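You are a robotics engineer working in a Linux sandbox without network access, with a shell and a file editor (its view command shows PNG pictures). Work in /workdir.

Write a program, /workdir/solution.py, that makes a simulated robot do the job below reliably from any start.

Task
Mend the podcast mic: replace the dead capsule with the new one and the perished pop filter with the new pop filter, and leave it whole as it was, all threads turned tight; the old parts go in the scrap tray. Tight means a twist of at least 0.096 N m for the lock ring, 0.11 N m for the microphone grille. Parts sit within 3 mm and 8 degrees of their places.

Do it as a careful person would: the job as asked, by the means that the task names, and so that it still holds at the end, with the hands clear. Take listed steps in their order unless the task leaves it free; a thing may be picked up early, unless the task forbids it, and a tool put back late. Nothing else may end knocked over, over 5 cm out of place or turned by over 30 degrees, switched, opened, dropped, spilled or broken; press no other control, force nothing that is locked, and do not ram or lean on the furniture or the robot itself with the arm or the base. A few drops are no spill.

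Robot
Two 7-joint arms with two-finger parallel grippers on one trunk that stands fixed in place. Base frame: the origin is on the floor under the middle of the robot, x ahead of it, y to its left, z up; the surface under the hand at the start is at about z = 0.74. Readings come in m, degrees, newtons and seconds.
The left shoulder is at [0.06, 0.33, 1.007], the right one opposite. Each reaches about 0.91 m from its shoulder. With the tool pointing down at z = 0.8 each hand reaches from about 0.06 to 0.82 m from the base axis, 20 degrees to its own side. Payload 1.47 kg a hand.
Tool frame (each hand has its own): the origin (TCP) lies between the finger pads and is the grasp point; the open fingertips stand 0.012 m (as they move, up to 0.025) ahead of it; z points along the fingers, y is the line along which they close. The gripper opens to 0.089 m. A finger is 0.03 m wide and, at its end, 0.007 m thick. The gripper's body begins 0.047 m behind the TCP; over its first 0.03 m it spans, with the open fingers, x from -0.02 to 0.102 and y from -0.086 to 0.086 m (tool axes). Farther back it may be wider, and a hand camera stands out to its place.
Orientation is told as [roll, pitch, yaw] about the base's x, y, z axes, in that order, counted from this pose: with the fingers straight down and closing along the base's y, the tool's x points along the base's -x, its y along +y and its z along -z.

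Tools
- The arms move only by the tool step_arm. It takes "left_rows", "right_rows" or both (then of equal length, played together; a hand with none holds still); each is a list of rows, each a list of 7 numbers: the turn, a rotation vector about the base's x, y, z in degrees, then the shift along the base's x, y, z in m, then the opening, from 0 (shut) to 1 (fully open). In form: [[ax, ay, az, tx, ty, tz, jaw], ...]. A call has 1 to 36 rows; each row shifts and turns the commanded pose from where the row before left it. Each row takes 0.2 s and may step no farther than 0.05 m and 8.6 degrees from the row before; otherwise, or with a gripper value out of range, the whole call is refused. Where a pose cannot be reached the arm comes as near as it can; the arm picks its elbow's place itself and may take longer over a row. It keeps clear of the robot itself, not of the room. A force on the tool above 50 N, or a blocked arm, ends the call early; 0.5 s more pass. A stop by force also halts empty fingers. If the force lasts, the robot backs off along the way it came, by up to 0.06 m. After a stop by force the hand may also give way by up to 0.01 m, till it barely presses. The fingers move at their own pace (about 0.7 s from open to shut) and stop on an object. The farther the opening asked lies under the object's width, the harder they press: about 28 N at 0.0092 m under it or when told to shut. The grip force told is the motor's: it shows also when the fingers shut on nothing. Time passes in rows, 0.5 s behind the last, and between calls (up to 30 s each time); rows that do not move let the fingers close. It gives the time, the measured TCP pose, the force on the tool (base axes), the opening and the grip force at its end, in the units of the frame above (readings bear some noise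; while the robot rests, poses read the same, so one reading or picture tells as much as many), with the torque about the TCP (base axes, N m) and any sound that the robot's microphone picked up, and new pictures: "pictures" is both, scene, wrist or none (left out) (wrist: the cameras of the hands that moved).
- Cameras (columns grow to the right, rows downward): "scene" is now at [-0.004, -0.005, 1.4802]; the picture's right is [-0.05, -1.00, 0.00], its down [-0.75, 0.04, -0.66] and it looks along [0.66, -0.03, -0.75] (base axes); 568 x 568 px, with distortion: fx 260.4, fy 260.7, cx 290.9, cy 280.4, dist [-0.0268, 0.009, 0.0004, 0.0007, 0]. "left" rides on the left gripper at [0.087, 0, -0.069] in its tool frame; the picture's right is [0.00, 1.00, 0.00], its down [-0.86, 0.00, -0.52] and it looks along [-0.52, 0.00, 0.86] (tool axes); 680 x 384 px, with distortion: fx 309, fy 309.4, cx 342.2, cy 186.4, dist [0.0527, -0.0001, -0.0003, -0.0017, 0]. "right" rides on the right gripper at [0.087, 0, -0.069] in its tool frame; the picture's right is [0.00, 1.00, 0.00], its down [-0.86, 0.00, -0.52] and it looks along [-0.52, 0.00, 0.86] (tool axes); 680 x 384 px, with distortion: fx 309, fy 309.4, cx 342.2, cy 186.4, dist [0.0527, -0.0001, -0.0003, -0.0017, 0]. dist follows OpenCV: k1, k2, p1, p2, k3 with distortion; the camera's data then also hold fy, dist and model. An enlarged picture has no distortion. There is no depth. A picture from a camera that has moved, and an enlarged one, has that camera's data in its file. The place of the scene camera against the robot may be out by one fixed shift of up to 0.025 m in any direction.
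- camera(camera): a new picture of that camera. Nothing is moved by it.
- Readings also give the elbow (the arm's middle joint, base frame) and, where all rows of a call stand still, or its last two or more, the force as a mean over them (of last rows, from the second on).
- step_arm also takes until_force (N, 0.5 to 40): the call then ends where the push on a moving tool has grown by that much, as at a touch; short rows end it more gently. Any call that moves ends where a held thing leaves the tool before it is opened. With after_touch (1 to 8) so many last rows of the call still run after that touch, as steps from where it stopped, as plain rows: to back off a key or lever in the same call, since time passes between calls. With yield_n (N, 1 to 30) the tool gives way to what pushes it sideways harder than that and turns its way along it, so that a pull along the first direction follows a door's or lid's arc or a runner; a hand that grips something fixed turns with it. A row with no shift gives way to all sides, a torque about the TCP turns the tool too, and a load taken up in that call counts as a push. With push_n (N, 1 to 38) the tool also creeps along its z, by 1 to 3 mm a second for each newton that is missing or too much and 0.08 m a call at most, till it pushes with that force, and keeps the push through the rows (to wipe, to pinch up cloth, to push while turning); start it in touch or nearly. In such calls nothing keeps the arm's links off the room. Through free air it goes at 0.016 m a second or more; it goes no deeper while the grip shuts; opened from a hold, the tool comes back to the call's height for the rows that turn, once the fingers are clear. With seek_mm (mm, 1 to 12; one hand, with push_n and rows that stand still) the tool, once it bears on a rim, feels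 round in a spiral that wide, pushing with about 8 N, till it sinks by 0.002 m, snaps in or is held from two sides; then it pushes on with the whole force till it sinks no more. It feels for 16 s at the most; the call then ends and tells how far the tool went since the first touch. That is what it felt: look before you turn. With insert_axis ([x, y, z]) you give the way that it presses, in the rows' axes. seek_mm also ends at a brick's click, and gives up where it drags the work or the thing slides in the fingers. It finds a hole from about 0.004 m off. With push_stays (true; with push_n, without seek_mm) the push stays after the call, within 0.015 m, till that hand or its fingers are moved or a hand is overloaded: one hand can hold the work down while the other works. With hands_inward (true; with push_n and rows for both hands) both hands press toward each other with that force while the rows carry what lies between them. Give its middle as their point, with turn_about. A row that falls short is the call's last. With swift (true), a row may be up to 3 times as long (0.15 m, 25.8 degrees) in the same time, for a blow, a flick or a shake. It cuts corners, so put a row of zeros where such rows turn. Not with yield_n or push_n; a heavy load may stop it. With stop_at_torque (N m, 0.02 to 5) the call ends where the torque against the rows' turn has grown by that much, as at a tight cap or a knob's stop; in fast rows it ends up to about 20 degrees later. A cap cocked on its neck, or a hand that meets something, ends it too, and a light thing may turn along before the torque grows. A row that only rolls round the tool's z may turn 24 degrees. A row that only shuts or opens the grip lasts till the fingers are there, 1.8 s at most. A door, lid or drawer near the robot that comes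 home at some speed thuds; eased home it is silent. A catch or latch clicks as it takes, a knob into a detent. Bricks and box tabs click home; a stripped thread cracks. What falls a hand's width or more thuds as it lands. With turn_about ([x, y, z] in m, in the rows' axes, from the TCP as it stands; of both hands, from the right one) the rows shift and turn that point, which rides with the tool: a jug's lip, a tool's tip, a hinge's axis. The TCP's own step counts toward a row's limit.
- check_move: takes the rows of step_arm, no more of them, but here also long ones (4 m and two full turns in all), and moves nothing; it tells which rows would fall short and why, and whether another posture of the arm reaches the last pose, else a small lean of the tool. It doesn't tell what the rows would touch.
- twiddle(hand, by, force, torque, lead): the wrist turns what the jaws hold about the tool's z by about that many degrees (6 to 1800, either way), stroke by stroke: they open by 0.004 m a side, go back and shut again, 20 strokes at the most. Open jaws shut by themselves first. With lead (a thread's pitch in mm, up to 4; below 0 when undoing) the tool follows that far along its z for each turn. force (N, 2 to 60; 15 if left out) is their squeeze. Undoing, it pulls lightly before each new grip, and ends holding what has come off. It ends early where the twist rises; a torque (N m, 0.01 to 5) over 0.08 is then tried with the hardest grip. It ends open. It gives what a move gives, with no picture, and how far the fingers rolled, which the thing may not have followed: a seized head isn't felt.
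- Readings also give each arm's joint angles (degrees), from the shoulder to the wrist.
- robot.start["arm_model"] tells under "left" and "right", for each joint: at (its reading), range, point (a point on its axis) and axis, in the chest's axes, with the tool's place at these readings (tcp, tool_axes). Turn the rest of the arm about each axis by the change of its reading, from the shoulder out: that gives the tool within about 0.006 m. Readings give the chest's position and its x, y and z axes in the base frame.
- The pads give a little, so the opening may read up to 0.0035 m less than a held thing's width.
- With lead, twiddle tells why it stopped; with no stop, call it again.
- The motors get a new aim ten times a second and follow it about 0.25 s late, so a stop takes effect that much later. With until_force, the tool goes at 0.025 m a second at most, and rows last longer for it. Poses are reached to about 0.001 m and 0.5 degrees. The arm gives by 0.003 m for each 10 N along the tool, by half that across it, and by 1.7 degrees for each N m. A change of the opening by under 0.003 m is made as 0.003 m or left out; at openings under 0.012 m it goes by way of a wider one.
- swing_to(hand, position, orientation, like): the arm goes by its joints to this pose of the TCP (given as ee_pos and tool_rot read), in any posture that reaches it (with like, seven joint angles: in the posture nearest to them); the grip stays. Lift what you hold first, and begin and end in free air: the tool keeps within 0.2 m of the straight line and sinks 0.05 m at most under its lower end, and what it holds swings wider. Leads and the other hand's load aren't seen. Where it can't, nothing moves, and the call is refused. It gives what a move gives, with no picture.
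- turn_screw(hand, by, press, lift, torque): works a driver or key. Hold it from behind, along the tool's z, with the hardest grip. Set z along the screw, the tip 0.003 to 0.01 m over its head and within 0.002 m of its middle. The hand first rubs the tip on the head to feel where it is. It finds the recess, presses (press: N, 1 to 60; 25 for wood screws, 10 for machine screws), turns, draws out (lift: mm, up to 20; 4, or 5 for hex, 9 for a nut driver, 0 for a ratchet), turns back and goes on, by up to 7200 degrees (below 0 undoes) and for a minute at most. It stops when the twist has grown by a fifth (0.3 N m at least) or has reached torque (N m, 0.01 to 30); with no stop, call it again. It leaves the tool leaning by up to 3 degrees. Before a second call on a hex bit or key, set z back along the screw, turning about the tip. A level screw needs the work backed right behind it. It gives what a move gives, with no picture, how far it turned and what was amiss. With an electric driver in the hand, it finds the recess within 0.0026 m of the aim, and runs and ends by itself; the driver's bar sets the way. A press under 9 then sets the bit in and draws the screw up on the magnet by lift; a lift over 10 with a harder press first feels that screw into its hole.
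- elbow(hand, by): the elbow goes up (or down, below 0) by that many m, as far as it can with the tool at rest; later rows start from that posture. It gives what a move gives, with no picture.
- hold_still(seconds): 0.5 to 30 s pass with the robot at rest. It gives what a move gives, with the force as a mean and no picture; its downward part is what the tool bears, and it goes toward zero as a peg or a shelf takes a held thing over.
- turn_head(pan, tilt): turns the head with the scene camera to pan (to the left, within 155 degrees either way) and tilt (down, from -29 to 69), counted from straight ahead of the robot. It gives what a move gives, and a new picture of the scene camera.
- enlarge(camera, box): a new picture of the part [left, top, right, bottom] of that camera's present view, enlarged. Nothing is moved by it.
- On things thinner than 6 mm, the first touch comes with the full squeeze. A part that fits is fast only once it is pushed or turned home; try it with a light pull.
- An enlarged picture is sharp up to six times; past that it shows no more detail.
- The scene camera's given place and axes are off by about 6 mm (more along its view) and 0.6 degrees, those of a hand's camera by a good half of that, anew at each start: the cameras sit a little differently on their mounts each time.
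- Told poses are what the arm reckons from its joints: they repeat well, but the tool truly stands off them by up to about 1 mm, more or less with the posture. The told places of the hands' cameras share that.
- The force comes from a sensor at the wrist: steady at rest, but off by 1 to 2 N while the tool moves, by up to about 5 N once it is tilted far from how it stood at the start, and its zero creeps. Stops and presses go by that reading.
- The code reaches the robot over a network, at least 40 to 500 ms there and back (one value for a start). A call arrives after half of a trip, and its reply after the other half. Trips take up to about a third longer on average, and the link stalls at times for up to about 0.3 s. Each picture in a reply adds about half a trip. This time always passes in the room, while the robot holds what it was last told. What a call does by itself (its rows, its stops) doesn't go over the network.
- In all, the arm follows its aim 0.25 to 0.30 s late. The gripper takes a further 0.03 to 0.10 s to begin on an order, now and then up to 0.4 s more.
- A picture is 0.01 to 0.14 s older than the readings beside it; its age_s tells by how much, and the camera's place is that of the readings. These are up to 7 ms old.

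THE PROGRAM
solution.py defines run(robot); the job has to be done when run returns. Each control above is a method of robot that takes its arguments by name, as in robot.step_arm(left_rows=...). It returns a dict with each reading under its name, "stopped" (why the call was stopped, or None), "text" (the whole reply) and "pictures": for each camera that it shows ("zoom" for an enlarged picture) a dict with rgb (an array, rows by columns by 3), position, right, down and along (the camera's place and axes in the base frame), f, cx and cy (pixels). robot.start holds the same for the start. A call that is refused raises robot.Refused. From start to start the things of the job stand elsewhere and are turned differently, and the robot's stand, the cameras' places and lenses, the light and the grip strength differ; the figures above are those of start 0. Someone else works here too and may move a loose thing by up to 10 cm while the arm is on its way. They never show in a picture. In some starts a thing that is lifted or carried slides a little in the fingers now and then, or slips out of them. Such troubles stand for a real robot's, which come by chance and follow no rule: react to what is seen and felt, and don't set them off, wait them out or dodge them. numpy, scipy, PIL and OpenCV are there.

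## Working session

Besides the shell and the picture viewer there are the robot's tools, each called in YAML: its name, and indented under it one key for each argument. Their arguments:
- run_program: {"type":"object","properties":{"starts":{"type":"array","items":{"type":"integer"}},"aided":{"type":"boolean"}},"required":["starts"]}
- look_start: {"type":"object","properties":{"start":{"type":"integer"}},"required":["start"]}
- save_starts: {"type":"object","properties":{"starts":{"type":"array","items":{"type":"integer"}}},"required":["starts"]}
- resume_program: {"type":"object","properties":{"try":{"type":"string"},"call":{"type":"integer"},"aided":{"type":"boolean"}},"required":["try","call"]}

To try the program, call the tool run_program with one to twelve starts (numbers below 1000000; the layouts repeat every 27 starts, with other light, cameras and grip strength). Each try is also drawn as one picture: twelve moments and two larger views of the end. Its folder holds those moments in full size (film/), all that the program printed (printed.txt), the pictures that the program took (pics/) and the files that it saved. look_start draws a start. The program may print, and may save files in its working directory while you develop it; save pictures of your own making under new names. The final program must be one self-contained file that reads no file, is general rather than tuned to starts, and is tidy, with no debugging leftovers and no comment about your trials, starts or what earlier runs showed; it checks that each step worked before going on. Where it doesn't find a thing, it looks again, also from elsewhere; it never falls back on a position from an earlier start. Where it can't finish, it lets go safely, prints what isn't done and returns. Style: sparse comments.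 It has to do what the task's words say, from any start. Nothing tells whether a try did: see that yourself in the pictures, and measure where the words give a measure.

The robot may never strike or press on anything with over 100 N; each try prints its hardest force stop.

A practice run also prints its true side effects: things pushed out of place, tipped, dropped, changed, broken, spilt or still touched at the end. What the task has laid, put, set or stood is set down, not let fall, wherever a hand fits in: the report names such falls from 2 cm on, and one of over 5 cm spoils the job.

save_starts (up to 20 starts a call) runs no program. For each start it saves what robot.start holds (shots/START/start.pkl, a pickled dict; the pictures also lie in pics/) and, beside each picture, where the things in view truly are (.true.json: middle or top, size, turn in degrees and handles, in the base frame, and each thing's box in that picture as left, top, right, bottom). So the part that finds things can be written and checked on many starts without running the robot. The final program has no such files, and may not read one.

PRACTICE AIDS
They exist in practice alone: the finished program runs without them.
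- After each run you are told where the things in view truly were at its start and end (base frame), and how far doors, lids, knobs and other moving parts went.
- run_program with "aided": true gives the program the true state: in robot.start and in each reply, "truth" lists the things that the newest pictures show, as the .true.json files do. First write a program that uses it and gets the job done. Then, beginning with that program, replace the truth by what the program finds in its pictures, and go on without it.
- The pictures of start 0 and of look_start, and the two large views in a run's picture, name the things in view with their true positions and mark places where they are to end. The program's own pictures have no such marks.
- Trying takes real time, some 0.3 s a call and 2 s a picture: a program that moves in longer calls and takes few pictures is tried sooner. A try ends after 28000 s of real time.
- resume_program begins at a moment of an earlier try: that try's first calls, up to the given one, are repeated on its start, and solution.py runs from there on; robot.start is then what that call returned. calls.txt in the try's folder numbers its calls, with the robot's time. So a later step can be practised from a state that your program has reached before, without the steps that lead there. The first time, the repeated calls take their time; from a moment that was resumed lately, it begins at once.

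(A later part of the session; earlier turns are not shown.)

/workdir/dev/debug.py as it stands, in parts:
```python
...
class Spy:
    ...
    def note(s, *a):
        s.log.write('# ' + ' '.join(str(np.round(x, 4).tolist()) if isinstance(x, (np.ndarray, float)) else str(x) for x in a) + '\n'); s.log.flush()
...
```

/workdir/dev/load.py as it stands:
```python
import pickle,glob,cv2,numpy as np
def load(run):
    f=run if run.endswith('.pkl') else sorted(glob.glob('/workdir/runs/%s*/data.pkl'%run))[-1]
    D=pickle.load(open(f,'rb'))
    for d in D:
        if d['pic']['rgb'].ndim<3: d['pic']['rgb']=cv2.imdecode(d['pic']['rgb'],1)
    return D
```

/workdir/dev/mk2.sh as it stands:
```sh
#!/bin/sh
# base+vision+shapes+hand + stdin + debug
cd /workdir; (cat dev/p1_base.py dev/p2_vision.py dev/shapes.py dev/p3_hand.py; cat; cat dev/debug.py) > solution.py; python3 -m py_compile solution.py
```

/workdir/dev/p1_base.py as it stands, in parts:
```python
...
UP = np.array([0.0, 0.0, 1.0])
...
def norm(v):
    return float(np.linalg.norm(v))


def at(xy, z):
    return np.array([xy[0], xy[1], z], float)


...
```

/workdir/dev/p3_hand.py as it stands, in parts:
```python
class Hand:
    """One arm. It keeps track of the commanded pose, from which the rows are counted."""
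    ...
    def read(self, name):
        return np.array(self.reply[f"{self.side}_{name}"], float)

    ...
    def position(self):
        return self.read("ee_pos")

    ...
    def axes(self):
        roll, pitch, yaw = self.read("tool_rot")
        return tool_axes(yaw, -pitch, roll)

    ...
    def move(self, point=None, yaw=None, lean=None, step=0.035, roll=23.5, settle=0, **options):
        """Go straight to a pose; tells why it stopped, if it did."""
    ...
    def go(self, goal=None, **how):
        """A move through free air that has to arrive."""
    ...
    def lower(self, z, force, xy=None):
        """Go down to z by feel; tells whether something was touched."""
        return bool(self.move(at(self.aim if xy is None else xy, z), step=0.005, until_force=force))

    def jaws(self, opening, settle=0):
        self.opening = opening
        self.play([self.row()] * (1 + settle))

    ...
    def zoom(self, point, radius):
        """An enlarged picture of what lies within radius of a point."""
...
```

```bash
cd /workdir/dev; ./mk2.sh <<'EOF'


def run(robot):
    T=robot.truth; h=Hand(robot,'left'); m=np.array([0.6192,0.0981]); h.opening=0.045; y0=h.yaw
    def state(tag,pic=True):
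        if pic: h.zoom(h.position-0.02*UP,0.03)
        g=lambda n:(T[n]['centre'],T[n]['tilt']) if n in robot.now else None
        robot.note(tag,h.position,h.read('ft_force'),h.gap,h.read('gripper_force'),'fil',g('perished pop filter'),'cap',g('resonator cap'))
    for rep,(z,step,kw) in enumerate([(0.894,0.0015,{}),(0.894,0.005,dict(until_force=8)),(0.899,0.005,dict(until_force=8)),(0.894,0.0015,dict(until_force=8))]*3):
        h.go(at(m,z),step=0.01,yaw=y0+5*rep)
        h.jaws(0.0346); state('%.3f %.4f %s grip'%(z,step,kw),False)
        for k in range(3):
            s=h.move(at(m,z+0.009),step=step,**kw); state('   up %s'%bool(s))
            if not s: break
        s=h.move(at(m,z),step=0.002); state('   down %s'%bool(s),False)
        h.jaws(0.045)
EOF
echo ok
```

```text
ok
```

resume_program:
  try: "038_start1"
  call: 83
  aided: true

```text
start 1: the program ran to its end; ended at 256 s after 80 calls; force stops 0; side effects: none; picture: runs/041_start1/film.png
truly, at the start (base frame, m): podcast mic middle [0.619, 0.098, 0.795], turned -51.0 degrees; new capsule middle [0.586, -0.088, 0.765], turned -32.0 degrees; new pop filter middle [0.535, -0.211, 0.755], turned 72.0 degrees; foam windshield middle [0.619, 0.098, 0.875], turned -51.0 degrees; microphone grille middle [0.619, 0.098, 0.86], turned -51.0 degrees; scrap top [0.531, 0.336, 0.744], turned -70.0 degrees; spares board middle [0.559, -0.231, 0.745], turned -89.0 degrees; scrap tray middle [0.531, 0.336, 0.752], turned -70.0 degrees
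truly, at the end (base frame, m): podcast mic middle [0.619, 0.098, 0.795], turned -51.0 degrees; new capsule middle [0.586, -0.088, 0.765], turned -32.0 degrees; resonator cap middle [0.62, 0.098, 0.872], turned -56.0 degrees; new pop filter middle [0.535, -0.211, 0.755], turned 72.0 degrees; foam windshield middle [0.483, 0.065, 0.768], turned -50.0 degrees; lock ring middle [0.619, 0.098, 0.855], turned -51.0 degrees; microphone grille middle [0.498, 0.168, 0.773], turned 149.0 degrees; perished pop filter middle [0.621, 0.098, 0.874], turned -52.0 degrees; scrap top [0.531, 0.336, 0.744], turned -70.0 degrees; microphone leaflet middle [0.836, -0.025, 0.873], turned -90.0 degrees; scrap tray middle [0.531, 0.336, 0.752], turned -70.0 degrees; spares board middle [0.559, -0.231, 0.745], turned -89.0 degrees; purple synth plug middle [0.928, 0.278, 0.749], turned -90.0 degrees; purple synth plug middle [0.928, 0.315, 0.749], turned -90.0 degrees; pink synth plug middle [0.928, 0.352, 0.749], turned -90.0 degrees; pink synth plug middle [0.928, 0.389, 0.749], turned -90.0 degrees
t 255 calls 81 cpu 2
```

```bash
cd /workdir; grep '^#' runs/041*/log.txt
```

```text
# 0.894 0.0015 {} grip [0.6194, 0.0984, 0.894] [-0.2, 0.8, 0.1] 0.0356 2.0 fil ([0.619, 0.098, 0.874], 0) cap None
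#    up False [0.6194, 0.0983, 0.9011] [-1.8, -0.4, 0.1] 0.0356 3.2 fil ([0.619, 0.098, 0.874], 0) cap None
#    down False [0.6209, 0.0981, 0.8991] [-1.6, 0.8, 4.0] 0.0356 3.0 fil ([0.619, 0.098, 0.874], 0) cap None
# 0.894 0.0050 {'until_force': 8} grip [0.6177, 0.0986, 0.8891] [-0.3, 0.7, 0.3] 0.0356 1.5 fil ([0.619, 0.098, 0.874], 0) cap None
#    up False [0.6182, 0.0983, 0.899] [-1.7, 2.1, -0.1] 0.0356 3.0 fil ([0.619, 0.098, 0.875], 0) cap None
#    down False [0.6202, 0.098, 0.8974] [-0.6, 1.0, 3.6] 0.0356 3.1 fil ([0.619, 0.098, 0.875], 1) cap None
# 0.899 0.0050 {'until_force': 8} grip [0.6184, 0.0983, 0.8979] [-0.4, 0.8, 0.0] 0.036 2.4 fil ([0.619, 0.098, 0.874], 0) cap None
#    up True [0.6181, 0.0981, 0.9017] [-3.6, 0.8, 1.2] 0.036 2.7 fil ([0.619, 0.098, 0.874], 0) cap None
#    up False [0.6182, 0.0981, 0.9017] [-2.7, -0.1, -6.8] 0.036 2.7 fil ([0.619, 0.098, 0.874], 0) cap None
#    down False [0.6195, 0.0984, 0.9022] [-5.8, 1.0, -2.9] 0.036 3.0 fil ([0.62, 0.098, 0.875], 0) cap None
# 0.894 0.0015 {'until_force': 8} grip [0.6206, 0.0988, 0.8975] [-0.3, 1.7, 0.7] 0.036 2.8 fil ([0.619, 0.098, 0.874], 0) cap None
#    up False [0.6193, 0.0988, 0.9039] [0.0, -0.2, -0.3] 0.0351 1.3 fil ([0.619, 0.097, 0.878], 1) cap None
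#    down False [0.6201, 0.0986, 0.8975] [0.0, 0.5, 3.7] 0.036 3.2 fil ([0.619, 0.098, 0.875], 0) cap None
# 0.894 0.0015 {} grip [0.6193, 0.0985, 0.8945] [-1.3, 2.4, 0.9] 0.036 2.6 fil ([0.619, 0.098, 0.874], 0) cap None
#    up False [0.6192, 0.0986, 0.9015] [-1.5, 0.2, -3.9] 0.036 2.7 fil ([0.619, 0.098, 0.875], 0) cap None
#    down False [0.6202, 0.0987, 0.8975] [-0.3, 0.2, 3.2] 0.036 2.5 fil ([0.619, 0.098, 0.874], 0) cap None
# 0.894 0.0050 {'until_force': 8} grip [0.6194, 0.0986, 0.8936] [-0.1, 0.1, 0.1] 0.0356 1.7 fil ([0.619, 0.098, 0.874], 0) cap None
#    up True [0.6184, 0.0983, 0.8971] [-1.3, 0.0, -1.1] 0.0356 6.2 fil ([0.619, 0.098, 0.875], 0) cap None
#    up True [0.6198, 0.0986, 0.8991] [0.4, 0.0, 1.9] 0.034 2.2 fil ([0.619, 0.098, 0.875], 1) cap None
#    up False [0.6187, 0.0987, 0.9007] [0.0, -0.3, -0.2] 0.034 2.4 fil ([0.62, 0.098, 0.878], 1) cap None
#    down False [0.6196, 0.0981, 0.8951] [0.0, 0.1, 3.6] 0.034 2.5 fil ([0.62, 0.097, 0.874], 0) cap None
# 0.899 0.0050 {'until_force': 8} grip [0.6183, 0.098, 0.8973] [0.0, -0.1, 0.3] 0.0349 0.6 fil ([0.62, 0.098, 0.875], 0) cap None
#    up False [0.6194, 0.0983, 0.9075] [0.0, -0.4, 0.0] 0.0349 0.3 fil ([0.62, 0.098, 0.884], 0) cap ([0.62, 0.098, 0.872], 0)
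#    down False [0.6191, 0.0983, 0.8982] [0.0, -0.2, -0.2] 0.0349 0.3 fil ([0.621, 0.098, 0.875], 0) cap ([0.62, 0.098, 0.872], 0)
# 0.894 0.0015 {'until_force': 8} grip [0.6194, 0.098, 0.8935] [-0.2, -0.1, 0.2] 0.0349 0.2 fil ([0.621, 0.098, 0.875], 0) cap ([0.62, 0.098, 0.872], 0)
#    up False [0.619, 0.0982, 0.903] [-0.1, 0.0, 0.2] 0.0349 0.6 fil ([0.62, 0.098, 0.884], 0) cap ([0.62, 0.098, 0.872], 0)
#    down False [0.6191, 0.0981, 0.8942] [0.1, 0.2, 0.3] 0.0349 0.5 fil ([0.62, 0.098, 0.875], 0) cap ([0.62, 0.098, 0.872], 0)
# 0.894 0.0015 {} grip [0.6191, 0.0983, 0.894] [-0.2, -0.1, -0.3] 0.0351 0.9 fil ([0.62, 0.098, 0.874], 0) cap ([0.62, 0.098, 0.872], 0)
#    up False [0.6193, 0.0977, 0.9038] [-0.2, -0.2, 0.5] 0.0356 1.1 fil ([0.62, 0.098, 0.884], 0) cap ([0.62, 0.098, 0.872], 0)
#    down False [0.619, 0.0978, 0.8945] [0.6, -0.3, 0.5] 0.0351 0.4 fil ([0.62, 0.098, 0.874], 0) cap ([0.62, 0.098, 0.872], 0)
# 0.894 0.0050 {'until_force': 8} grip [0.6189, 0.0976, 0.8944] [-0.1, -0.2, 0.2] 0.0349 1.0 fil ([0.62, 0.098, 0.874], 0) cap ([0.62, 0.098, 0.872], 0)
#    up False [0.62, 0.0975, 0.903] [0.1, 0.1, -0.2] 0.0349 0.3 fil ([0.621, 0.098, 0.881], 1) cap ([0.62, 0.098, 0.872], 0)
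#    down False [0.6196, 0.0976, 0.8948] [-0.1, 0.1, 0.9] 0.0344 0.5 fil ([0.621, 0.098, 0.874], 0) cap ([0.62, 0.098, 0.872], 0)
# 0.899 0.0050 {'until_force': 8} grip [0.6192, 0.0983, 0.8992] [-0.2, -0.2, 0.1] 0.0351 0.5 fil ([0.62, 0.099, 0.874], 0) cap ([0.62, 0.098, 0.872], 0)
#    up False [0.6192, 0.0979, 0.9077] [0.2, -0.4, 0.2] 0.0349 1.0 fil ([0.621, 0.099, 0.882], 2) cap ([0.62, 0.098, 0.872], 0)
#    down False [0.62, 0.0978, 0.8999] [0.2, 0.0, 2.3] 0.0349 0.5 fil ([0.621, 0.098, 0.874], 0) cap ([0.62, 0.098, 0.872], 0)
# 0.894 0.0015 {'until_force': 8} grip [0.6192, 0.0982, 0.8939] [-0.1, -0.2, -0.1] 0.0351 0.8 fil ([0.62, 0.099, 0.874], 0) cap ([0.62, 0.098, 0.872], 0)
#    up False [0.6194, 0.0978, 0.9032] [0.1, -0.7, 0.0] 0.0351 1.6 fil ([0.62, 0.099, 0.884], 1) cap ([0.62, 0.098, 0.872], 0)
#    down False [0.6196, 0.098, 0.8941] [0.0, -0.1, 0.6] 0.0351 1.0 fil ([0.62, 0.099, 0.875], 1) cap ([0.62, 0.098, 0.872], 0)
```

```bash
cd /workdir/dev; ./mk2.sh <<'EOF'


def run(robot):
    T=robot.truth; h=Hand(robot,'left'); m=np.array([0.6192,0.0981]); h.opening=0.045; y0=h.yaw
    def state(tag,pic=True):
        if pic: h.zoom(h.position-0.02*UP,0.03)
        g=lambda n:(T[n]['centre'],T[n]['tilt'],T[n]['yaw']) if n in robot.now else None
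        robot.note(tag,h.position,h.read('ft_force'),h.read('moment')[2],h.gap,h.read('gripper_force'),'fil',g('perished pop filter'),'cap',g('resonator cap'))
    z=0.894
    for rep in range(6):
        h.go(at(m,z),step=0.01,yaw=y0+7*rep)
        h.jaws(0.0346); state('grip',True)
        s=h.move(at(m,z),yaw=h.yaw+16,roll=8); state('   twist')
        s=h.move(at(m,z+0.006),yaw=h.yaw+64,step=0.001); state('   up')
        s=h.move(at(m,z+0.012),step=0.003); state('   up')
        s=h.move(at(m,z),step=0.002); state('   down %s'%bool(s),False)
        h.jaws(0.045)
        h.go(at(m,z),yaw=y0+7*rep+97); h.jaws(0.0346); h.jaws(0.045)
EOF
echo ok
```

```text
ok
```

resume_program:
  try: "038_start1"
  call: 83
  aided: true

```text
start 1: the program ran to its end; ended at 269 s after 91 calls; force stops 0; side effects: none; picture: runs/042_start1/film.png
truly, at the start (base frame, m): podcast mic middle [0.619, 0.098, 0.795], turned -51.0 degrees; new capsule middle [0.586, -0.088, 0.765], turned -32.0 degrees; new pop filter middle [0.535, -0.211, 0.755], turned 72.0 degrees; foam windshield middle [0.619, 0.098, 0.875], turned -51.0 degrees; microphone grille middle [0.619, 0.098, 0.86], turned -51.0 degrees; scrap top [0.531, 0.336, 0.744], turned -70.0 degrees; spares board middle [0.559, -0.231, 0.745], turned -89.0 degrees; scrap tray middle [0.531, 0.336, 0.752], turned -70.0 degrees
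truly, at the end (base frame, m): podcast mic middle [0.619, 0.098, 0.795], turned -51.0 degrees; new capsule middle [0.586, -0.088, 0.765], turned -32.0 degrees; resonator cap middle [0.619, 0.097, 0.872], turned -43.0 degrees; new pop filter middle [0.535, -0.211, 0.755], turned 72.0 degrees; foam windshield middle [0.483, 0.065, 0.768], turned -50.0 degrees; lock ring middle [0.619, 0.098, 0.856], turned -117.0 degrees; microphone grille middle [0.498, 0.168, 0.773], turned 149.0 degrees; perished pop filter middle [0.619, 0.098, 0.875], turned -73.0 degrees; scrap top [0.531, 0.336, 0.744], turned -70.0 degrees; microphone leaflet middle [0.836, -0.025, 0.873], turned -90.0 degrees; scrap tray middle [0.531, 0.336, 0.752], turned -70.0 degrees; spares board middle [0.559, -0.231, 0.745], turned -89.0 degrees; purple synth plug middle [0.928, 0.278, 0.749], turned -90.0 degrees; purple synth plug middle [0.928, 0.315, 0.749], turned -90.0 degrees; pink synth plug middle [0.928, 0.352, 0.749], turned -90.0 degrees; pink synth plug middle [0.928, 0.389, 0.749], turned -90.0 degrees
t 269 calls 92 cpu 3
```

```bash
cd /workdir; grep '^#' runs/042*/log.txt
```

```text
# grip [0.6199, 0.0983, 0.894] [2.2, -0.1, -0.5] 0.02 0.0356 1.9 fil ([0.619, 0.098, 0.874], 0, -51.0) cap None
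#    twist [0.6195, 0.0983, 0.8938] [-0.1, 0.1, 0.5] -0.02 0.036 3.7 fil ([0.619, 0.098, 0.874], 0, -50.0) cap None
#    up [0.6191, 0.0976, 0.8987] [0.1, -1.1, -2.3] -0.06 0.036 4.3 fil ([0.619, 0.098, 0.874], 0, -44.0) cap None
#    up [0.619, 0.0978, 0.904] [0.1, 0.0, -5.3] 0.03 0.0356 3.0 fil ([0.619, 0.098, 0.874], 0, -45.0) cap None
#    down False [0.6194, 0.0978, 0.9016] [-5.8, 2.1, 11.2] 0.01 0.036 3.4 fil ([0.619, 0.098, 0.874], 0, -45.0) cap None
# grip [0.6192, 0.0982, 0.8936] [-0.1, 1.2, 0.3] 0.01 0.0351 2.6 fil ([0.619, 0.098, 0.874], 0, -45.0) cap None
#    twist [0.6193, 0.0983, 0.8938] [2.4, 0.4, 0.1] -0.03 0.036 4.0 fil ([0.619, 0.098, 0.875], 0, -43.0) cap None
#    up [0.619, 0.0977, 0.8985] [0.6, -0.2, -5.2] 0.02 0.036 3.9 fil ([0.619, 0.098, 0.875], 0, -13.0) cap None
#    up [0.6193, 0.0979, 0.9033] [0.6, -0.5, -7.1] 0.01 0.036 3.7 fil ([0.62, 0.098, 0.88], 1, -14.0) cap None
#    down False [0.6193, 0.098, 0.9019] [-5.5, 1.5, 12.5] 0.02 0.036 3.2 fil ([0.619, 0.098, 0.874], 0, -14.0) cap None
# grip [0.6198, 0.0984, 0.8941] [-0.1, 1.6, 1.1] 0.01 0.0356 2.3 fil ([0.619, 0.098, 0.875], 0, -14.0) cap None
#    twist [0.6196, 0.0984, 0.8941] [0.6, 0.9, 0.7] 0.01 0.0356 2.8 fil ([0.619, 0.098, 0.875], 0, 1.0) cap None
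#    up [0.6192, 0.0983, 0.8984] [-0.5, 0.5, -3.3] 0.03 0.0356 2.8 fil ([0.619, 0.098, 0.875], 0, 62.0) cap None
#    up [0.6191, 0.0984, 0.9032] [0.3, -0.2, -5.7] 0.03 0.0356 3.0 fil ([0.619, 0.098, 0.875], 0, 62.0) cap None
#    down False [0.6191, 0.0975, 0.8965] [-1.9, -0.4, 3.8] 0.01 0.0356 2.4 fil ([0.619, 0.098, 0.875], 0, 62.0) cap None
# grip [0.6197, 0.0984, 0.8934] [-1.2, 1.7, 0.7] 0.02 0.0356 2.5 fil ([0.619, 0.098, 0.875], 0, 62.0) cap None
#    twist [0.6199, 0.0986, 0.8935] [0.9, 2.6, 0.4] 0.0 0.0356 2.0 fil ([0.619, 0.098, 0.875], 0, 77.0) cap None
#    up [0.6191, 0.0973, 0.8985] [1.0, -0.6, -4.5] 0.0 0.0356 2.8 fil ([0.619, 0.098, 0.875], 0, 137.0) cap None
#    up [0.6204, 0.0974, 0.9102] [-0.1, -0.6, -0.2] 0.01 0.0349 1.3 fil ([0.619, 0.097, 0.878], 1, 138.0) cap None
#    down False [0.6195, 0.0969, 0.8978] [-1.1, 0.2, 3.8] 0.02 0.0351 2.4 fil ([0.619, 0.097, 0.875], 0, 138.0) cap None
# grip [0.6189, 0.098, 0.8942] [-0.3, -0.2, 0.1] 0.0 0.036 2.6 fil ([0.619, 0.097, 0.875], 0, 138.0) cap None
#    twist [0.6192, 0.0979, 0.8942] [0.2, 0.1, 0.3] 0.0 0.036 2.7 fil ([0.619, 0.097, 0.875], 0, 154.0) cap None
#    up [0.6195, 0.0976, 0.8985] [0.2, -0.7, -3.5] 0.0 0.0356 2.1 fil ([0.619, 0.098, 0.876], 2, -149.0) cap None
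#    up [0.6189, 0.0978, 0.9058] [0.0, -0.3, 0.3] 0.02 0.0349 0.0 fil ([0.619, 0.098, 0.883], 2, -149.0) cap ([0.619, 0.098, 0.872], 0, -49.0)
#    down False [0.619, 0.098, 0.8954] [-1.1, 0.0, 3.4] 0.01 0.0356 2.3 fil ([0.619, 0.098, 0.875], 0, -149.0) cap ([0.619, 0.098, 0.872], 0, -50.0)
# grip [0.6194, 0.0985, 0.8939] [0.1, -0.1, 0.0] 0.01 0.0349 0.9 fil ([0.619, 0.098, 0.875], 0, -148.0) cap None
#    twist [0.6194, 0.0985, 0.8939] [-0.3, -0.5, 0.3] 0.02 0.0349 0.9 fil ([0.619, 0.097, 0.875], 0, -132.0) cap None
#    up [0.619, 0.0974, 0.8997] [-0.1, -0.7, -0.1] 0.01 0.0351 0.8 fil ([0.619, 0.097, 0.879], 1, -73.0) cap None
#    up [0.6192, 0.0982, 0.9061] [0.1, -0.2, 0.2] 0.01 0.0349 1.0 fil ([0.619, 0.098, 0.885], 2, -73.0) cap ([0.619, 0.097, 0.872], 0, -43.0)
#    down False [0.6193, 0.0988, 0.8946] [0.0, -0.1, 1.3] 0.02 0.0349 0.9 fil ([0.619, 0.098, 0.875], 0, -73.0) cap ([0.619, 0.097, 0.872], 0, -43.0)
```

```bash
cd /workdir/dev; ./mk2.sh <<'EOF'


def run(robot):
    T=robot.truth; h=Hand(robot,'left'); m=np.array([0.6192,0.0981]); h.opening=0.045; y0=h.yaw
    def state(tag,pic=True):
        if pic: h.zoom(h.position-0.02*UP,0.03)
        g=lambda n:(T[n]['centre'],T[n]['tilt'],T[n]['yaw']) if n in robot.now else None
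        robot.note(tag,h.position,h.read('ft_force'),h.gap,h.read('gripper_force'),'fil',g('perished pop filter'),'cap',g('resonator cap'))
    # heights: where does the stiff response end
    for z in (0.906,0.903,0.900,0.897,0.894,0.891):
        h.go(at(m,z),step=0.01)
        h.jaws(0.0335,settle=1); state('grip at %.3f'%z); h.jaws(0.045)
    # sideways push with one finger
    h.go(at(m,0.894)); a=h.axes[:,1]*[1,1,0]
    for d in (0.004,0.005,0.006,0.007):
        h.move(at(m,0.894)+d*a,settle=1); state('push %.1f'%(d*1000))
        if norm(h.read('ft_force'))>4: break
    h.move(at(m,0.894),settle=1); state('back')
    h.jaws(0.0346); state('grip')
    for k in range(1,5):
        s=h.move(at(m,0.894+0.0015*k),settle=1); state('up %.1f %s'%(1.5*k,s))
EOF
echo ok
```

```text
ok
```

resume_program:
  try: "038_start1"
  call: 83
  aided: true

```text
start 1: the program ran to its end; ended at 199 s after 46 calls; force stops 0; side effects: mc old filter is still touched; picture: runs/043_start1/film.png
truly, at the start (base frame, m): podcast mic middle [0.619, 0.098, 0.795], turned -51.0 degrees; new capsule middle [0.586, -0.088, 0.765], turned -32.0 degrees; new pop filter middle [0.535, -0.211, 0.755], turned 72.0 degrees; foam windshield middle [0.619, 0.098, 0.875], turned -51.0 degrees; microphone grille middle [0.619, 0.098, 0.86], turned -51.0 degrees; scrap top [0.531, 0.336, 0.744], turned -70.0 degrees; spares board middle [0.559, -0.231, 0.745], turned -89.0 degrees; scrap tray middle [0.531, 0.336, 0.752], turned -70.0 degrees
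truly, at the end (base frame, m): podcast mic middle [0.619, 0.098, 0.795], turned -51.0 degrees; new capsule middle [0.586, -0.088, 0.765], turned -32.0 degrees; new pop filter middle [0.535, -0.211, 0.755], turned 72.0 degrees; foam windshield middle [0.483, 0.065, 0.768], turned -50.0 degrees; lock ring middle [0.619, 0.098, 0.855], turned -51.0 degrees; microphone grille middle [0.498, 0.168, 0.773], turned 149.0 degrees; perished pop filter middle [0.619, 0.098, 0.874], turned -51.0 degrees; scrap top [0.531, 0.336, 0.744], turned -70.0 degrees; microphone leaflet middle [0.836, -0.025, 0.873], turned -90.0 degrees; scrap tray middle [0.531, 0.336, 0.752], turned -70.0 degrees; spares board middle [0.559, -0.231, 0.745], turned -89.0 degrees; purple synth plug middle [0.928, 0.278, 0.749], turned -90.0 degrees; purple synth plug middle [0.928, 0.315, 0.749], turned -90.0 degrees; pink synth plug middle [0.928, 0.352, 0.749], turned -90.0 degrees
t 198 calls 47 cpu 2
```

```bash
cd /workdir; grep '^#' runs/043*/log.txt; cd dev; python3 - <<'EOF'
from load import load
D=load('038')
seen={}
for d in D:
    for k,v in d.get('all',{}).items(): seen.setdefault(k,v)
for k,v in seen.items(): print(v)
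EOF
```

```text
# grip at 0.906 [0.6194, 0.0984, 0.9056] [-0.4, -0.3, 0.1] 0.0356 4.9 fil ([0.619, 0.098, 0.874], 0, -51.0) cap None
# grip at 0.903 [0.6192, 0.0984, 0.9032] [-0.1, 0.1, 0.3] 0.0356 4.7 fil ([0.619, 0.098, 0.874], 0, -51.0) cap None
# grip at 0.900 [0.6193, 0.0984, 0.9004] [0.0, 0.0, 0.1] 0.0356 4.8 fil ([0.619, 0.098, 0.874], 0, -51.0) cap None
# grip at 0.897 [0.6195, 0.0982, 0.8967] [0.1, 0.4, 0.6] 0.0356 4.4 fil ([0.619, 0.098, 0.874], 0, -51.0) cap None
# grip at 0.894 [0.6196, 0.0982, 0.8941] [-0.1, 0.4, 0.5] 0.0356 5.1 fil ([0.619, 0.098, 0.874], 0, -51.0) cap None
# grip at 0.891 [0.6193, 0.0982, 0.891] [-0.3, 1.1, 0.5] 0.0351 4.5 fil ([0.619, 0.098, 0.874], 0, -51.0) cap None
# push 4.0 [0.6199, 0.1014, 0.8943] [-0.2, -0.3, 0.4] 0.0448 0.0 fil ([0.619, 0.098, 0.874], 0, -51.0) cap None
# push 5.0 [0.6197, 0.1024, 0.894] [0.0, -0.1, 0.0] 0.0448 0.0 fil ([0.619, 0.098, 0.874], 0, -51.0) cap None
# push 6.0 [0.6199, 0.1031, 0.8938] [-0.2, -0.3, -0.2] 0.0448 0.6 fil ([0.619, 0.098, 0.874], 0, -51.0) cap None
# push 7.0 [0.6199, 0.1035, 0.8939] [0.5, -1.9, -0.2] 0.0452 1.1 fil ([0.619, 0.098, 0.875], 0, -51.0) cap None
# back [0.6193, 0.0983, 0.8939] [0.1, -0.1, 0.2] 0.0448 0.0 fil ([0.619, 0.098, 0.874], 0, -51.0) cap None
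# grip [0.6193, 0.0984, 0.8941] [-0.3, 0.7, 0.3] 0.0356 1.3 fil ([0.619, 0.098, 0.874], 0, -51.0) cap None
# up 1.5 None [0.6192, 0.0984, 0.8943] [0.1, 0.2, -1.5] 0.0356 1.4 fil ([0.619, 0.098, 0.875], 0, -51.0) cap None
# up 3.0 None [0.6195, 0.0985, 0.8962] [-0.2, 0.0, -1.9] 0.0356 1.5 fil ([0.619, 0.098, 0.875], 1, -51.0) cap None
# up 4.5 None [0.6195, 0.0982, 0.8978] [-0.2, -0.3, -2.0] 0.0356 1.3 fil ([0.619, 0.098, 0.875], 1, -51.0) cap None
# up 6.0 None [0.6199, 0.098, 0.9007] [0.0, 0.3, 0.2] 0.0349 1.5 fil ([0.619, 0.098, 0.874], 0, -51.0) cap None
{'name': 'podcast mic', 'centre': [0.619, 0.098, 0.795], 'size': [0.132, 0.132, 0.11], 'yaw': -51.0, 'tilt': 0, 'foot_top_z': [0.74, 0.85]}
{'name': 'new capsule', 'centre': [0.586, -0.088, 0.765], 'size': [0.028, 0.028, 0.038], 'yaw': -32.0, 'tilt': 0, 'foot_top_z': [0.746, 0.784]}
{'name': 'new pop filter', 'centre': [0.535, -0.211, 0.755], 'size': [0.036, 0.036, 0.018], 'yaw': 72.0, 'tilt': 0, 'foot_top_z': [0.746, 0.764]}
{'name': 'foam windshield', 'centre': [0.619, 0.098, 0.875], 'size': [0.058, 0.056, 0.057], 'yaw': -51.0, 'tilt': 0, 'foot_top_z': [0.846, 0.903]}
{'name': 'microphone grille', 'centre': [0.619, 0.098, 0.86], 'size': [0.047, 0.047, 0.067], 'yaw': -51.0, 'tilt': 0, 'foot_top_z': [0.826, 0.893]}
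{'name': 'scrap', 'top': [0.531, 0.336, 0.744], 'size': [0.144, 0.114], 'yaw': -70.0}
{'name': 'spares board', 'centre': [0.559, -0.231, 0.745], 'size': [0.32, 0.17, 0.011], 'yaw': -89.0, 'tilt': 0, 'foot_top_z': [0.74, 0.751]}
{'name': 'scrap tray', 'centre': [0.531, 0.336, 0.752], 'size': [0.15, 0.12, 0.025], 'yaw': -70.0, 'tilt': 0, 'foot_top_z': [0.74, 0.765]}
{'name': 'microphone leaflet', 'centre': [0.836, -0.025, 0.873], 'size': [0.42, 0.193, 0.265], 'yaw': -90.0, 'tilt': 0, 'foot_top_z': [0.74, 1.005]}
{'name': 'purple synth plug', 'centre': [0.928, 0.315, 0.749], 'size': [0.011, 0.011, 0.05], 'yaw': -90.0, 'tilt': 90, 'foot_top_z': [0.744, 0.755]}
{'name': 'pink synth plug', 'centre': [0.928, 0.352, 0.749], 'size': [0.011, 0.011, 0.05], 'yaw': -90.0, 'tilt': 90, 'foot_top_z': [0.744, 0.755]}
{'name': 'lock ring', 'centre': [0.619, 0.098, 0.855], 'size': [0.035, 0.035, 0.021], 'yaw': -51.0, 'tilt': 0, 'foot_top_z': [0.844, 0.865]}
{'name': 'perished pop filter', 'centre': [0.619, 0.098, 0.874], 'size': [0.036, 0.036, 0.018], 'yaw': -51.0, 'tilt': 0, 'foot_top_z': [0.865, 0.883]}
{'name': 'resonator cap', 'centre': [0.619, 0.097, 0.872], 'size': [0.027, 0.027, 0.01], 'yaw': -53.0, 'tilt': 0, 'foot_top_z': [0.866, 0.877]}
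{'name': 'blue synth plug', 'centre': [0.928, 0.426, 0.749], 'size': [0.011, 0.011, 0.05], 'yaw': -90.0, 'tilt': 90, 'foot_top_z': [0.744, 0.755]}
{'name': 'red tour t-shirt', 'centre': [0.55, 0.751, 0.781], 'corners': [[0.69, 0.75, 0.742], [0.555, 0.87, 0.747], [0.41, 0.793, 0.752], [0.536, 0.638, 0.769]], 'top_z': 0.881, 'own_corners': [[0.414, 0.795, 0.742], [0.55, 0.769, 0.741], [0.464, 0.674, 0.743], [0.48, 0.829, 0.741]], 'lies_open': 0.13, 'neck': [0.689, 0.742, 0.749]}
{'name': 'damping ring', 'centre': [0.619, 0.097, 0.857], 'size': [0.028, 0.028, 0.009], 'yaw': -51.0, 'tilt': 0, 'foot_top_z': [0.853, 0.862]}
{'name': 'dead capsule', 'centre': [0.619, 0.097, 0.855], 'size': [0.028, 0.028, 0.038], 'yaw': -51.0, 'tilt': 0, 'foot_top_z': [0.836, 0.874]}
{'name': 'white synth plug', 'centre': [0.928, 0.5, 0.749], 'size': [0.011, 0.011, 0.05], 'yaw': -90.0, 'tilt': 90, 'foot_top_z': [0.744, 0.755]}
```

```bash
cd /workdir/dev; ./mk2.sh <<'EOF'


def run(robot):
    T=robot.truth; h=Hand(robot,'left'); m=np.array([0.6192,0.0981]); h.opening=0.045; y0=h.yaw
    def state(tag,pic=True):
        if pic: h.zoom(h.position-0.02*UP,0.03)
        g=lambda n:(T[n]['centre'],T[n]['tilt'],T[n]['yaw']) if n in robot.now else None
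        robot.note(tag,h.position,h.read('ft_force'),h.gap,h.read('gripper_force'),'fil',g('perished pop filter'),'cap',g('resonator cap'),'mic',g('podcast mic'))
    z=0.899
    for rep,sq in enumerate((0.029,0.029,0.033,0.033)):
        h.go(at(m,z),step=0.01)
        h.jaws(sq,settle=1); state('grip %s'%sq)
        for k in range(1,12):
            s=h.move(at(m,z+0.0008*k),settle=1); state('  up %.1f %s'%(0.8*k,s))
            if norm(h.read('ft_force'))>12 or h.position[2]>z+0.004: break
        h.move(at(m,z),step=0.001,settle=1); state('  back')
        h.move(at(m,z-0.003),step=0.001,settle=1); state('  press')
        h.move(at(m,z),step=0.001); h.jaws(0.045); state('  open')
EOF
echo ok
```

```text
ok
```

resume_program:
  try: "038_start1"
  call: 83
  aided: true

```text
start 1: the program ran to its end; ended at 244 s after 88 calls; force stops 0; side effects: none; picture: runs/044_start1/film.png
truly, at the start (base frame, m): podcast mic middle [0.619, 0.098, 0.795], turned -51.0 degrees; new capsule middle [0.586, -0.088, 0.765], turned -32.0 degrees; new pop filter middle [0.535, -0.211, 0.755], turned 72.0 degrees; foam windshield middle [0.619, 0.098, 0.875], turned -51.0 degrees; microphone grille middle [0.619, 0.098, 0.86], turned -51.0 degrees; scrap top [0.531, 0.336, 0.744], turned -70.0 degrees; spares board middle [0.559, -0.231, 0.745], turned -89.0 degrees; scrap tray middle [0.531, 0.336, 0.752], turned -70.0 degrees
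truly, at the end (base frame, m): podcast mic middle [0.619, 0.098, 0.795], turned -51.0 degrees; new capsule middle [0.586, -0.088, 0.765], turned -32.0 degrees; new pop filter middle [0.535, -0.211, 0.755], turned 72.0 degrees; foam windshield middle [0.483, 0.065, 0.768], turned -50.0 degrees; lock ring middle [0.619, 0.098, 0.855], turned -51.0 degrees; microphone grille middle [0.498, 0.168, 0.773], turned 149.0 degrees; perished pop filter middle [0.62, 0.097, 0.874], turned -53.0 degrees; scrap top [0.531, 0.336, 0.744], turned -70.0 degrees; microphone leaflet middle [0.836, -0.025, 0.873], turned -90.0 degrees; scrap tray middle [0.531, 0.336, 0.752], turned -70.0 degrees; spares board middle [0.559, -0.231, 0.745], turned -89.0 degrees; purple synth plug middle [0.928, 0.278, 0.749], turned -90.0 degrees; purple synth plug middle [0.928, 0.315, 0.749], turned -90.0 degrees; pink synth plug middle [0.928, 0.352, 0.749], turned -90.0 degrees
t 243 calls 89 cpu 4
```

```bash
cd /workdir; grep '^#' runs/044*/log.txt
```

```text
# grip 0.029 [0.619, 0.0985, 0.8991] [0.0, -0.1, 0.1] 0.0356 15.3 fil ([0.619, 0.098, 0.874], 0, -51.0) cap None mic ([0.619, 0.098, 0.795], 0, -51.0)
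#   up 0.8 None [0.619, 0.0985, 0.8991] [1.0, -0.5, -2.2] 0.0356 15.3 fil ([0.619, 0.098, 0.874], 0, -51.0) cap None mic ([0.619, 0.098, 0.795], 0, -51.0)
#   up 1.6 None [0.619, 0.0985, 0.8991] [0.0, -0.1, -3.1] 0.0356 16.2 fil ([0.619, 0.098, 0.875], 0, -51.0) cap None mic ([0.619, 0.098, 0.795], 0, -51.0)
#   up 2.4 None [0.6197, 0.0978, 0.9025] [-0.5, -0.5, 2.8] 0.0332 10.3 fil ([0.619, 0.097, 0.877], 1, -52.0) cap None mic ([0.619, 0.098, 0.795], 0, -51.0)
#   up 3.2 None [0.6192, 0.0983, 0.9023] [0.4, -0.3, 2.3] 0.0332 9.9 fil ([0.619, 0.097, 0.877], 1, -52.0) cap None mic ([0.619, 0.098, 0.795], 0, -51.0)
#   up 4.0 None [0.6187, 0.0982, 0.902] [-0.2, -0.3, 2.5] 0.0332 10.6 fil ([0.618, 0.097, 0.877], 1, -52.0) cap None mic ([0.619, 0.098, 0.795], 0, -51.0)
#   up 4.8 None [0.6196, 0.0985, 0.9032] [0.2, 0.1, 0.0] 0.0332 9.9 fil ([0.619, 0.097, 0.878], 1, -52.0) cap None mic ([0.619, 0.098, 0.795], 0, -51.0)
#   back [0.6197, 0.098, 0.9017] [0.3, 0.3, 4.1] 0.0332 9.8 fil ([0.619, 0.097, 0.877], 1, -52.0) cap None mic ([0.619, 0.098, 0.795], 0, -51.0)
#   press [0.6203, 0.0977, 0.9008] [-0.8, 1.1, 6.7] 0.0332 9.9 fil ([0.62, 0.097, 0.876], 1, -52.0) cap None mic ([0.619, 0.098, 0.795], 0, -51.0)
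#   open [0.6194, 0.0982, 0.899] [0.1, 0.0, -0.2] 0.0444 0.1 fil ([0.62, 0.097, 0.874], 0, -52.0) cap None mic ([0.619, 0.098, 0.795], 0, -51.0)
# grip 0.029 [0.6195, 0.0982, 0.8992] [0.2, 0.0, 0.1] 0.0332 9.5 fil ([0.62, 0.097, 0.874], 0, -52.0) cap None mic ([0.619, 0.098, 0.795], 0, -51.0)
#   up 0.8 None [0.6195, 0.0979, 0.9003] [-0.2, -0.3, -0.2] 0.0332 9.8 fil ([0.62, 0.097, 0.876], 0, -52.0) cap None mic ([0.619, 0.098, 0.795], 0, -51.0)
#   up 1.6 None [0.6195, 0.0978, 0.9001] [-0.2, -0.3, -0.1] 0.0332 9.9 fil ([0.62, 0.097, 0.875], 0, -52.0) cap None mic ([0.619, 0.098, 0.795], 0, -51.0)
#   up 2.4 None [0.6195, 0.0981, 0.9013] [-0.2, -0.4, -0.3] 0.0332 9.1 fil ([0.62, 0.097, 0.876], 0, -52.0) cap None mic ([0.619, 0.098, 0.795], 0, -51.0)
#   up 3.2 None [0.6194, 0.0979, 0.9019] [-0.1, -0.3, -0.1] 0.0332 10.1 fil ([0.62, 0.097, 0.877], 0, -52.0) cap None mic ([0.619, 0.098, 0.795], 0, -51.0)
#   up 4.0 None [0.6195, 0.0979, 0.9031] [0.0, -0.2, 0.0] 0.0332 9.5 fil ([0.62, 0.097, 0.878], 0, -52.0) cap None mic ([0.619, 0.098, 0.795], 0, -51.0)
#   back [0.6195, 0.0979, 0.8992] [-0.1, -0.4, 1.1] 0.0332 9.9 fil ([0.62, 0.097, 0.874], 0, -52.0) cap None mic ([0.619, 0.098, 0.795], 0, -51.0)
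#   press [0.6195, 0.0979, 0.8992] [-2.1, 0.2, 5.4] 0.0332 10.1 fil ([0.62, 0.097, 0.874], 0, -52.0) cap None mic ([0.619, 0.098, 0.795], 0, -51.0)
#   open [0.6195, 0.0979, 0.8991] [-0.3, -0.1, 0.1] 0.0448 0.1 fil ([0.62, 0.097, 0.874], 0, -51.0) cap None mic ([0.619, 0.098, 0.795], 0, -51.0)
# grip 0.033 [0.6195, 0.0979, 0.8992] [-0.3, -0.3, 0.3] 0.0332 1.2 fil ([0.62, 0.097, 0.874], 0, -51.0) cap None mic ([0.619, 0.098, 0.795], 0, -51.0)
#   up 0.8 None [0.6197, 0.0979, 0.9001] [-0.4, -0.2, 0.1] 0.0332 1.2 fil ([0.62, 0.097, 0.875], 0, -51.0) cap None mic ([0.619, 0.098, 0.795], 0, -51.0)
#   up 1.6 None [0.6195, 0.098, 0.9009] [0.0, -0.3, 0.1] 0.0332 1.5 fil ([0.62, 0.097, 0.876], 0, -51.0) cap None mic ([0.619, 0.098, 0.795], 0, -51.0)
#   up 2.4 None [0.6195, 0.098, 0.9008] [0.0, -0.2, 0.0] 0.0332 1.3 fil ([0.62, 0.097, 0.876], 0, -51.0) cap None mic ([0.619, 0.098, 0.795], 0, -51.0)
#   up 3.2 None [0.6195, 0.098, 0.902] [-0.2, 0.0, 0.2] 0.0332 1.1 fil ([0.62, 0.097, 0.877], 0, -51.0) cap None mic ([0.619, 0.098, 0.795], 0, -51.0)
#   up 4.0 None [0.6196, 0.098, 0.9029] [-0.4, 0.0, 0.2] 0.0332 1.4 fil ([0.62, 0.097, 0.878], 0, -51.0) cap None mic ([0.619, 0.098, 0.795], 0, -51.0)
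#   up 4.8 None [0.6195, 0.098, 0.9038] [-0.3, -0.1, 0.1] 0.0332 1.6 fil ([0.62, 0.097, 0.879], 0, -51.0) cap None mic ([0.619, 0.098, 0.795], 0, -51.0)
#   back [0.6194, 0.098, 0.8989] [0.0, -0.4, 0.0] 0.0332 1.7 fil ([0.62, 0.097, 0.874], 0, -51.0) cap None mic ([0.619, 0.098, 0.795], 0, -51.0)
#   press [0.6199, 0.0981, 0.8969] [0.2, 0.0, 2.6] 0.0332 1.3 fil ([0.62, 0.097, 0.874], 0, -52.0) cap None mic ([0.619, 0.098, 0.795], 0, -51.0)
#   open [0.6194, 0.098, 0.8993] [0.0, -0.1, 0.2] 0.0452 0.1 fil ([0.62, 0.097, 0.874], 0, -52.0) cap None mic ([0.619, 0.098, 0.795], 0, -51.0)
# grip 0.033 [0.6194, 0.098, 0.8994] [0.0, -0.2, 0.2] 0.0336 1.0 fil ([0.62, 0.097, 0.874], 0, -52.0) cap None mic ([0.619, 0.098, 0.795], 0, -51.0)
#   up 0.8 None [0.6194, 0.098, 0.8994] [-0.1, -0.1, 0.2] 0.0336 0.6 fil ([0.62, 0.097, 0.874], 0, -52.0) cap None mic ([0.619, 0.098, 0.795], 0, -51.0)
#   up 1.6 None [0.6193, 0.098, 0.9005] [-0.3, 0.0, 0.2] 0.0332 0.7 fil ([0.62, 0.097, 0.875], 0, -52.0) cap None mic ([0.619, 0.098, 0.795], 0, -51.0)
#   up 2.4 None [0.6195, 0.0981, 0.9013] [-0.5, 0.0, 0.3] 0.0332 0.5 fil ([0.62, 0.097, 0.876], 0, -52.0) cap None mic ([0.619, 0.098, 0.795], 0, -51.0)
#   up 3.2 None [0.6193, 0.0982, 0.9023] [-0.5, -0.2, 0.1] 0.0332 0.5 fil ([0.62, 0.097, 0.877], 0, -52.0) cap None mic ([0.619, 0.098, 0.795], 0, -51.0)
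#   up 4.0 None [0.6193, 0.0982, 0.9022] [-0.5, -0.1, 0.1] 0.0332 0.7 fil ([0.62, 0.097, 0.877], 0, -52.0) cap None mic ([0.619, 0.098, 0.795], 0, -51.0)
#   up 4.8 None [0.6197, 0.0982, 0.9034] [-0.3, -0.2, -0.1] 0.0336 0.5 fil ([0.62, 0.098, 0.878], 0, -52.0) cap None mic ([0.619, 0.098, 0.795], 0, -51.0)
#   back [0.6193, 0.0976, 0.8988] [-0.2, 0.3, 0.6] 0.0336 0.9 fil ([0.62, 0.097, 0.874], 0, -52.0) cap None mic ([0.619, 0.098, 0.795], 0, -51.0)
#   press [0.6196, 0.0975, 0.8964] [0.2, -0.1, 1.1] 0.0336 0.5 fil ([0.62, 0.097, 0.874], 0, -52.0) cap None mic ([0.619, 0.098, 0.795], 0, -51.0)
#   open [0.6193, 0.0974, 0.899] [0.0, -0.4, 0.2] 0.0452 0.0 fil ([0.62, 0.097, 0.874], 0, -53.0) cap None mic ([0.619, 0.098, 0.795], 0, -51.0)
```

```bash
cd /workdir/dev; ./mk2.sh <<'EOF'


def run(robot):
    T=robot.truth; h=Hand(robot,'left'); m=np.array([0.6192,0.0981]); h.opening=0.045; y0=h.yaw
    def state(tag,pic=True):
        if pic: h.zoom(h.position-0.02*UP,0.03)
        g=lambda n:(T[n]['centre'],T[n]['tilt'],T[n]['yaw']) if n in robot.now else None
        robot.note(tag,h.position,h.read('ft_force'),h.gap,h.read('gripper_force'),'fil',g('perished pop filter'),'cap',g('resonator cap'))
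    z=0.899
    for rep in range(7):
        h.go(at(m,z),step=0.01,yaw=y0+13*rep)
        h.jaws(0.0315); state('GRIP')
        for k in (2,3,4):
            s=h.move(at(m,z+0.001*k),settle=1); state('  up %.1f %s'%(k,s),False)
            if h.gap<0.0345: break
        h.jaws(0.0346); state('  light',False)
        h.move(at(m,z+0.02),step=0.004); state('  lifted')
        h.move(at(m,z),step=0.004); h.jaws(0.045)
        h.go(at(m,z),yaw=y0+13*rep+90); h.jaws(0.0346); state('  cross',False); h.jaws(0.045)
        h.go(at(m,0.915)); h.jaws(0.014); h.lower(0.9,8); state('  pressed',False); h.go(at(m,0.915)); h.jaws(0.045)
EOF
echo ok
```

```text
ok
```

resume_program:
  try: "038_start1"
  call: 83
  aided: true

```text
start 1: the program ran to its end; ended at 329 s after 123 calls; force stops 0; side effects: none; picture: runs/045_start1/film.png
truly, at the start (base frame, m): podcast mic middle [0.619, 0.098, 0.795], turned -51.0 degrees; new capsule middle [0.586, -0.088, 0.765], turned -32.0 degrees; new pop filter middle [0.535, -0.211, 0.755], turned 72.0 degrees; foam windshield middle [0.619, 0.098, 0.875], turned -51.0 degrees; microphone grille middle [0.619, 0.098, 0.86], turned -51.0 degrees; scrap top [0.531, 0.336, 0.744], turned -70.0 degrees; spares board middle [0.559, -0.231, 0.745], turned -89.0 degrees; scrap tray middle [0.531, 0.336, 0.752], turned -70.0 degrees
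truly, at the end (base frame, m): podcast mic middle [0.619, 0.098, 0.795], turned -51.0 degrees; new capsule middle [0.586, -0.088, 0.765], turned -32.0 degrees; damping ring middle [0.619, 0.098, 0.857], turned -50.0 degrees; new pop filter middle [0.535, -0.211, 0.755], turned 72.0 degrees; foam windshield middle [0.483, 0.065, 0.768], turned -50.0 degrees; lock ring middle [0.619, 0.098, 0.855], turned -51.0 degrees; microphone grille middle [0.498, 0.168, 0.773], turned 149.0 degrees; dead capsule middle [0.619, 0.098, 0.855], turned -50.0 degrees; perished pop filter middle [0.619, 0.097, 0.874], turned -51.0 degrees; microphone leaflet middle [0.836, -0.025, 0.873], turned -90.0 degrees; scrap tray middle [0.531, 0.336, 0.752], turned -70.0 degrees; spares board middle [0.559, -0.231, 0.745], turned -89.0 degrees; purple synth plug middle [0.928, 0.278, 0.749], turned -90.0 degrees; purple synth plug middle [0.928, 0.315, 0.749], turned -90.0 degrees; pink synth plug middle [0.928, 0.352, 0.749], turned -90.0 degrees
t 329 calls 124 cpu 2
```

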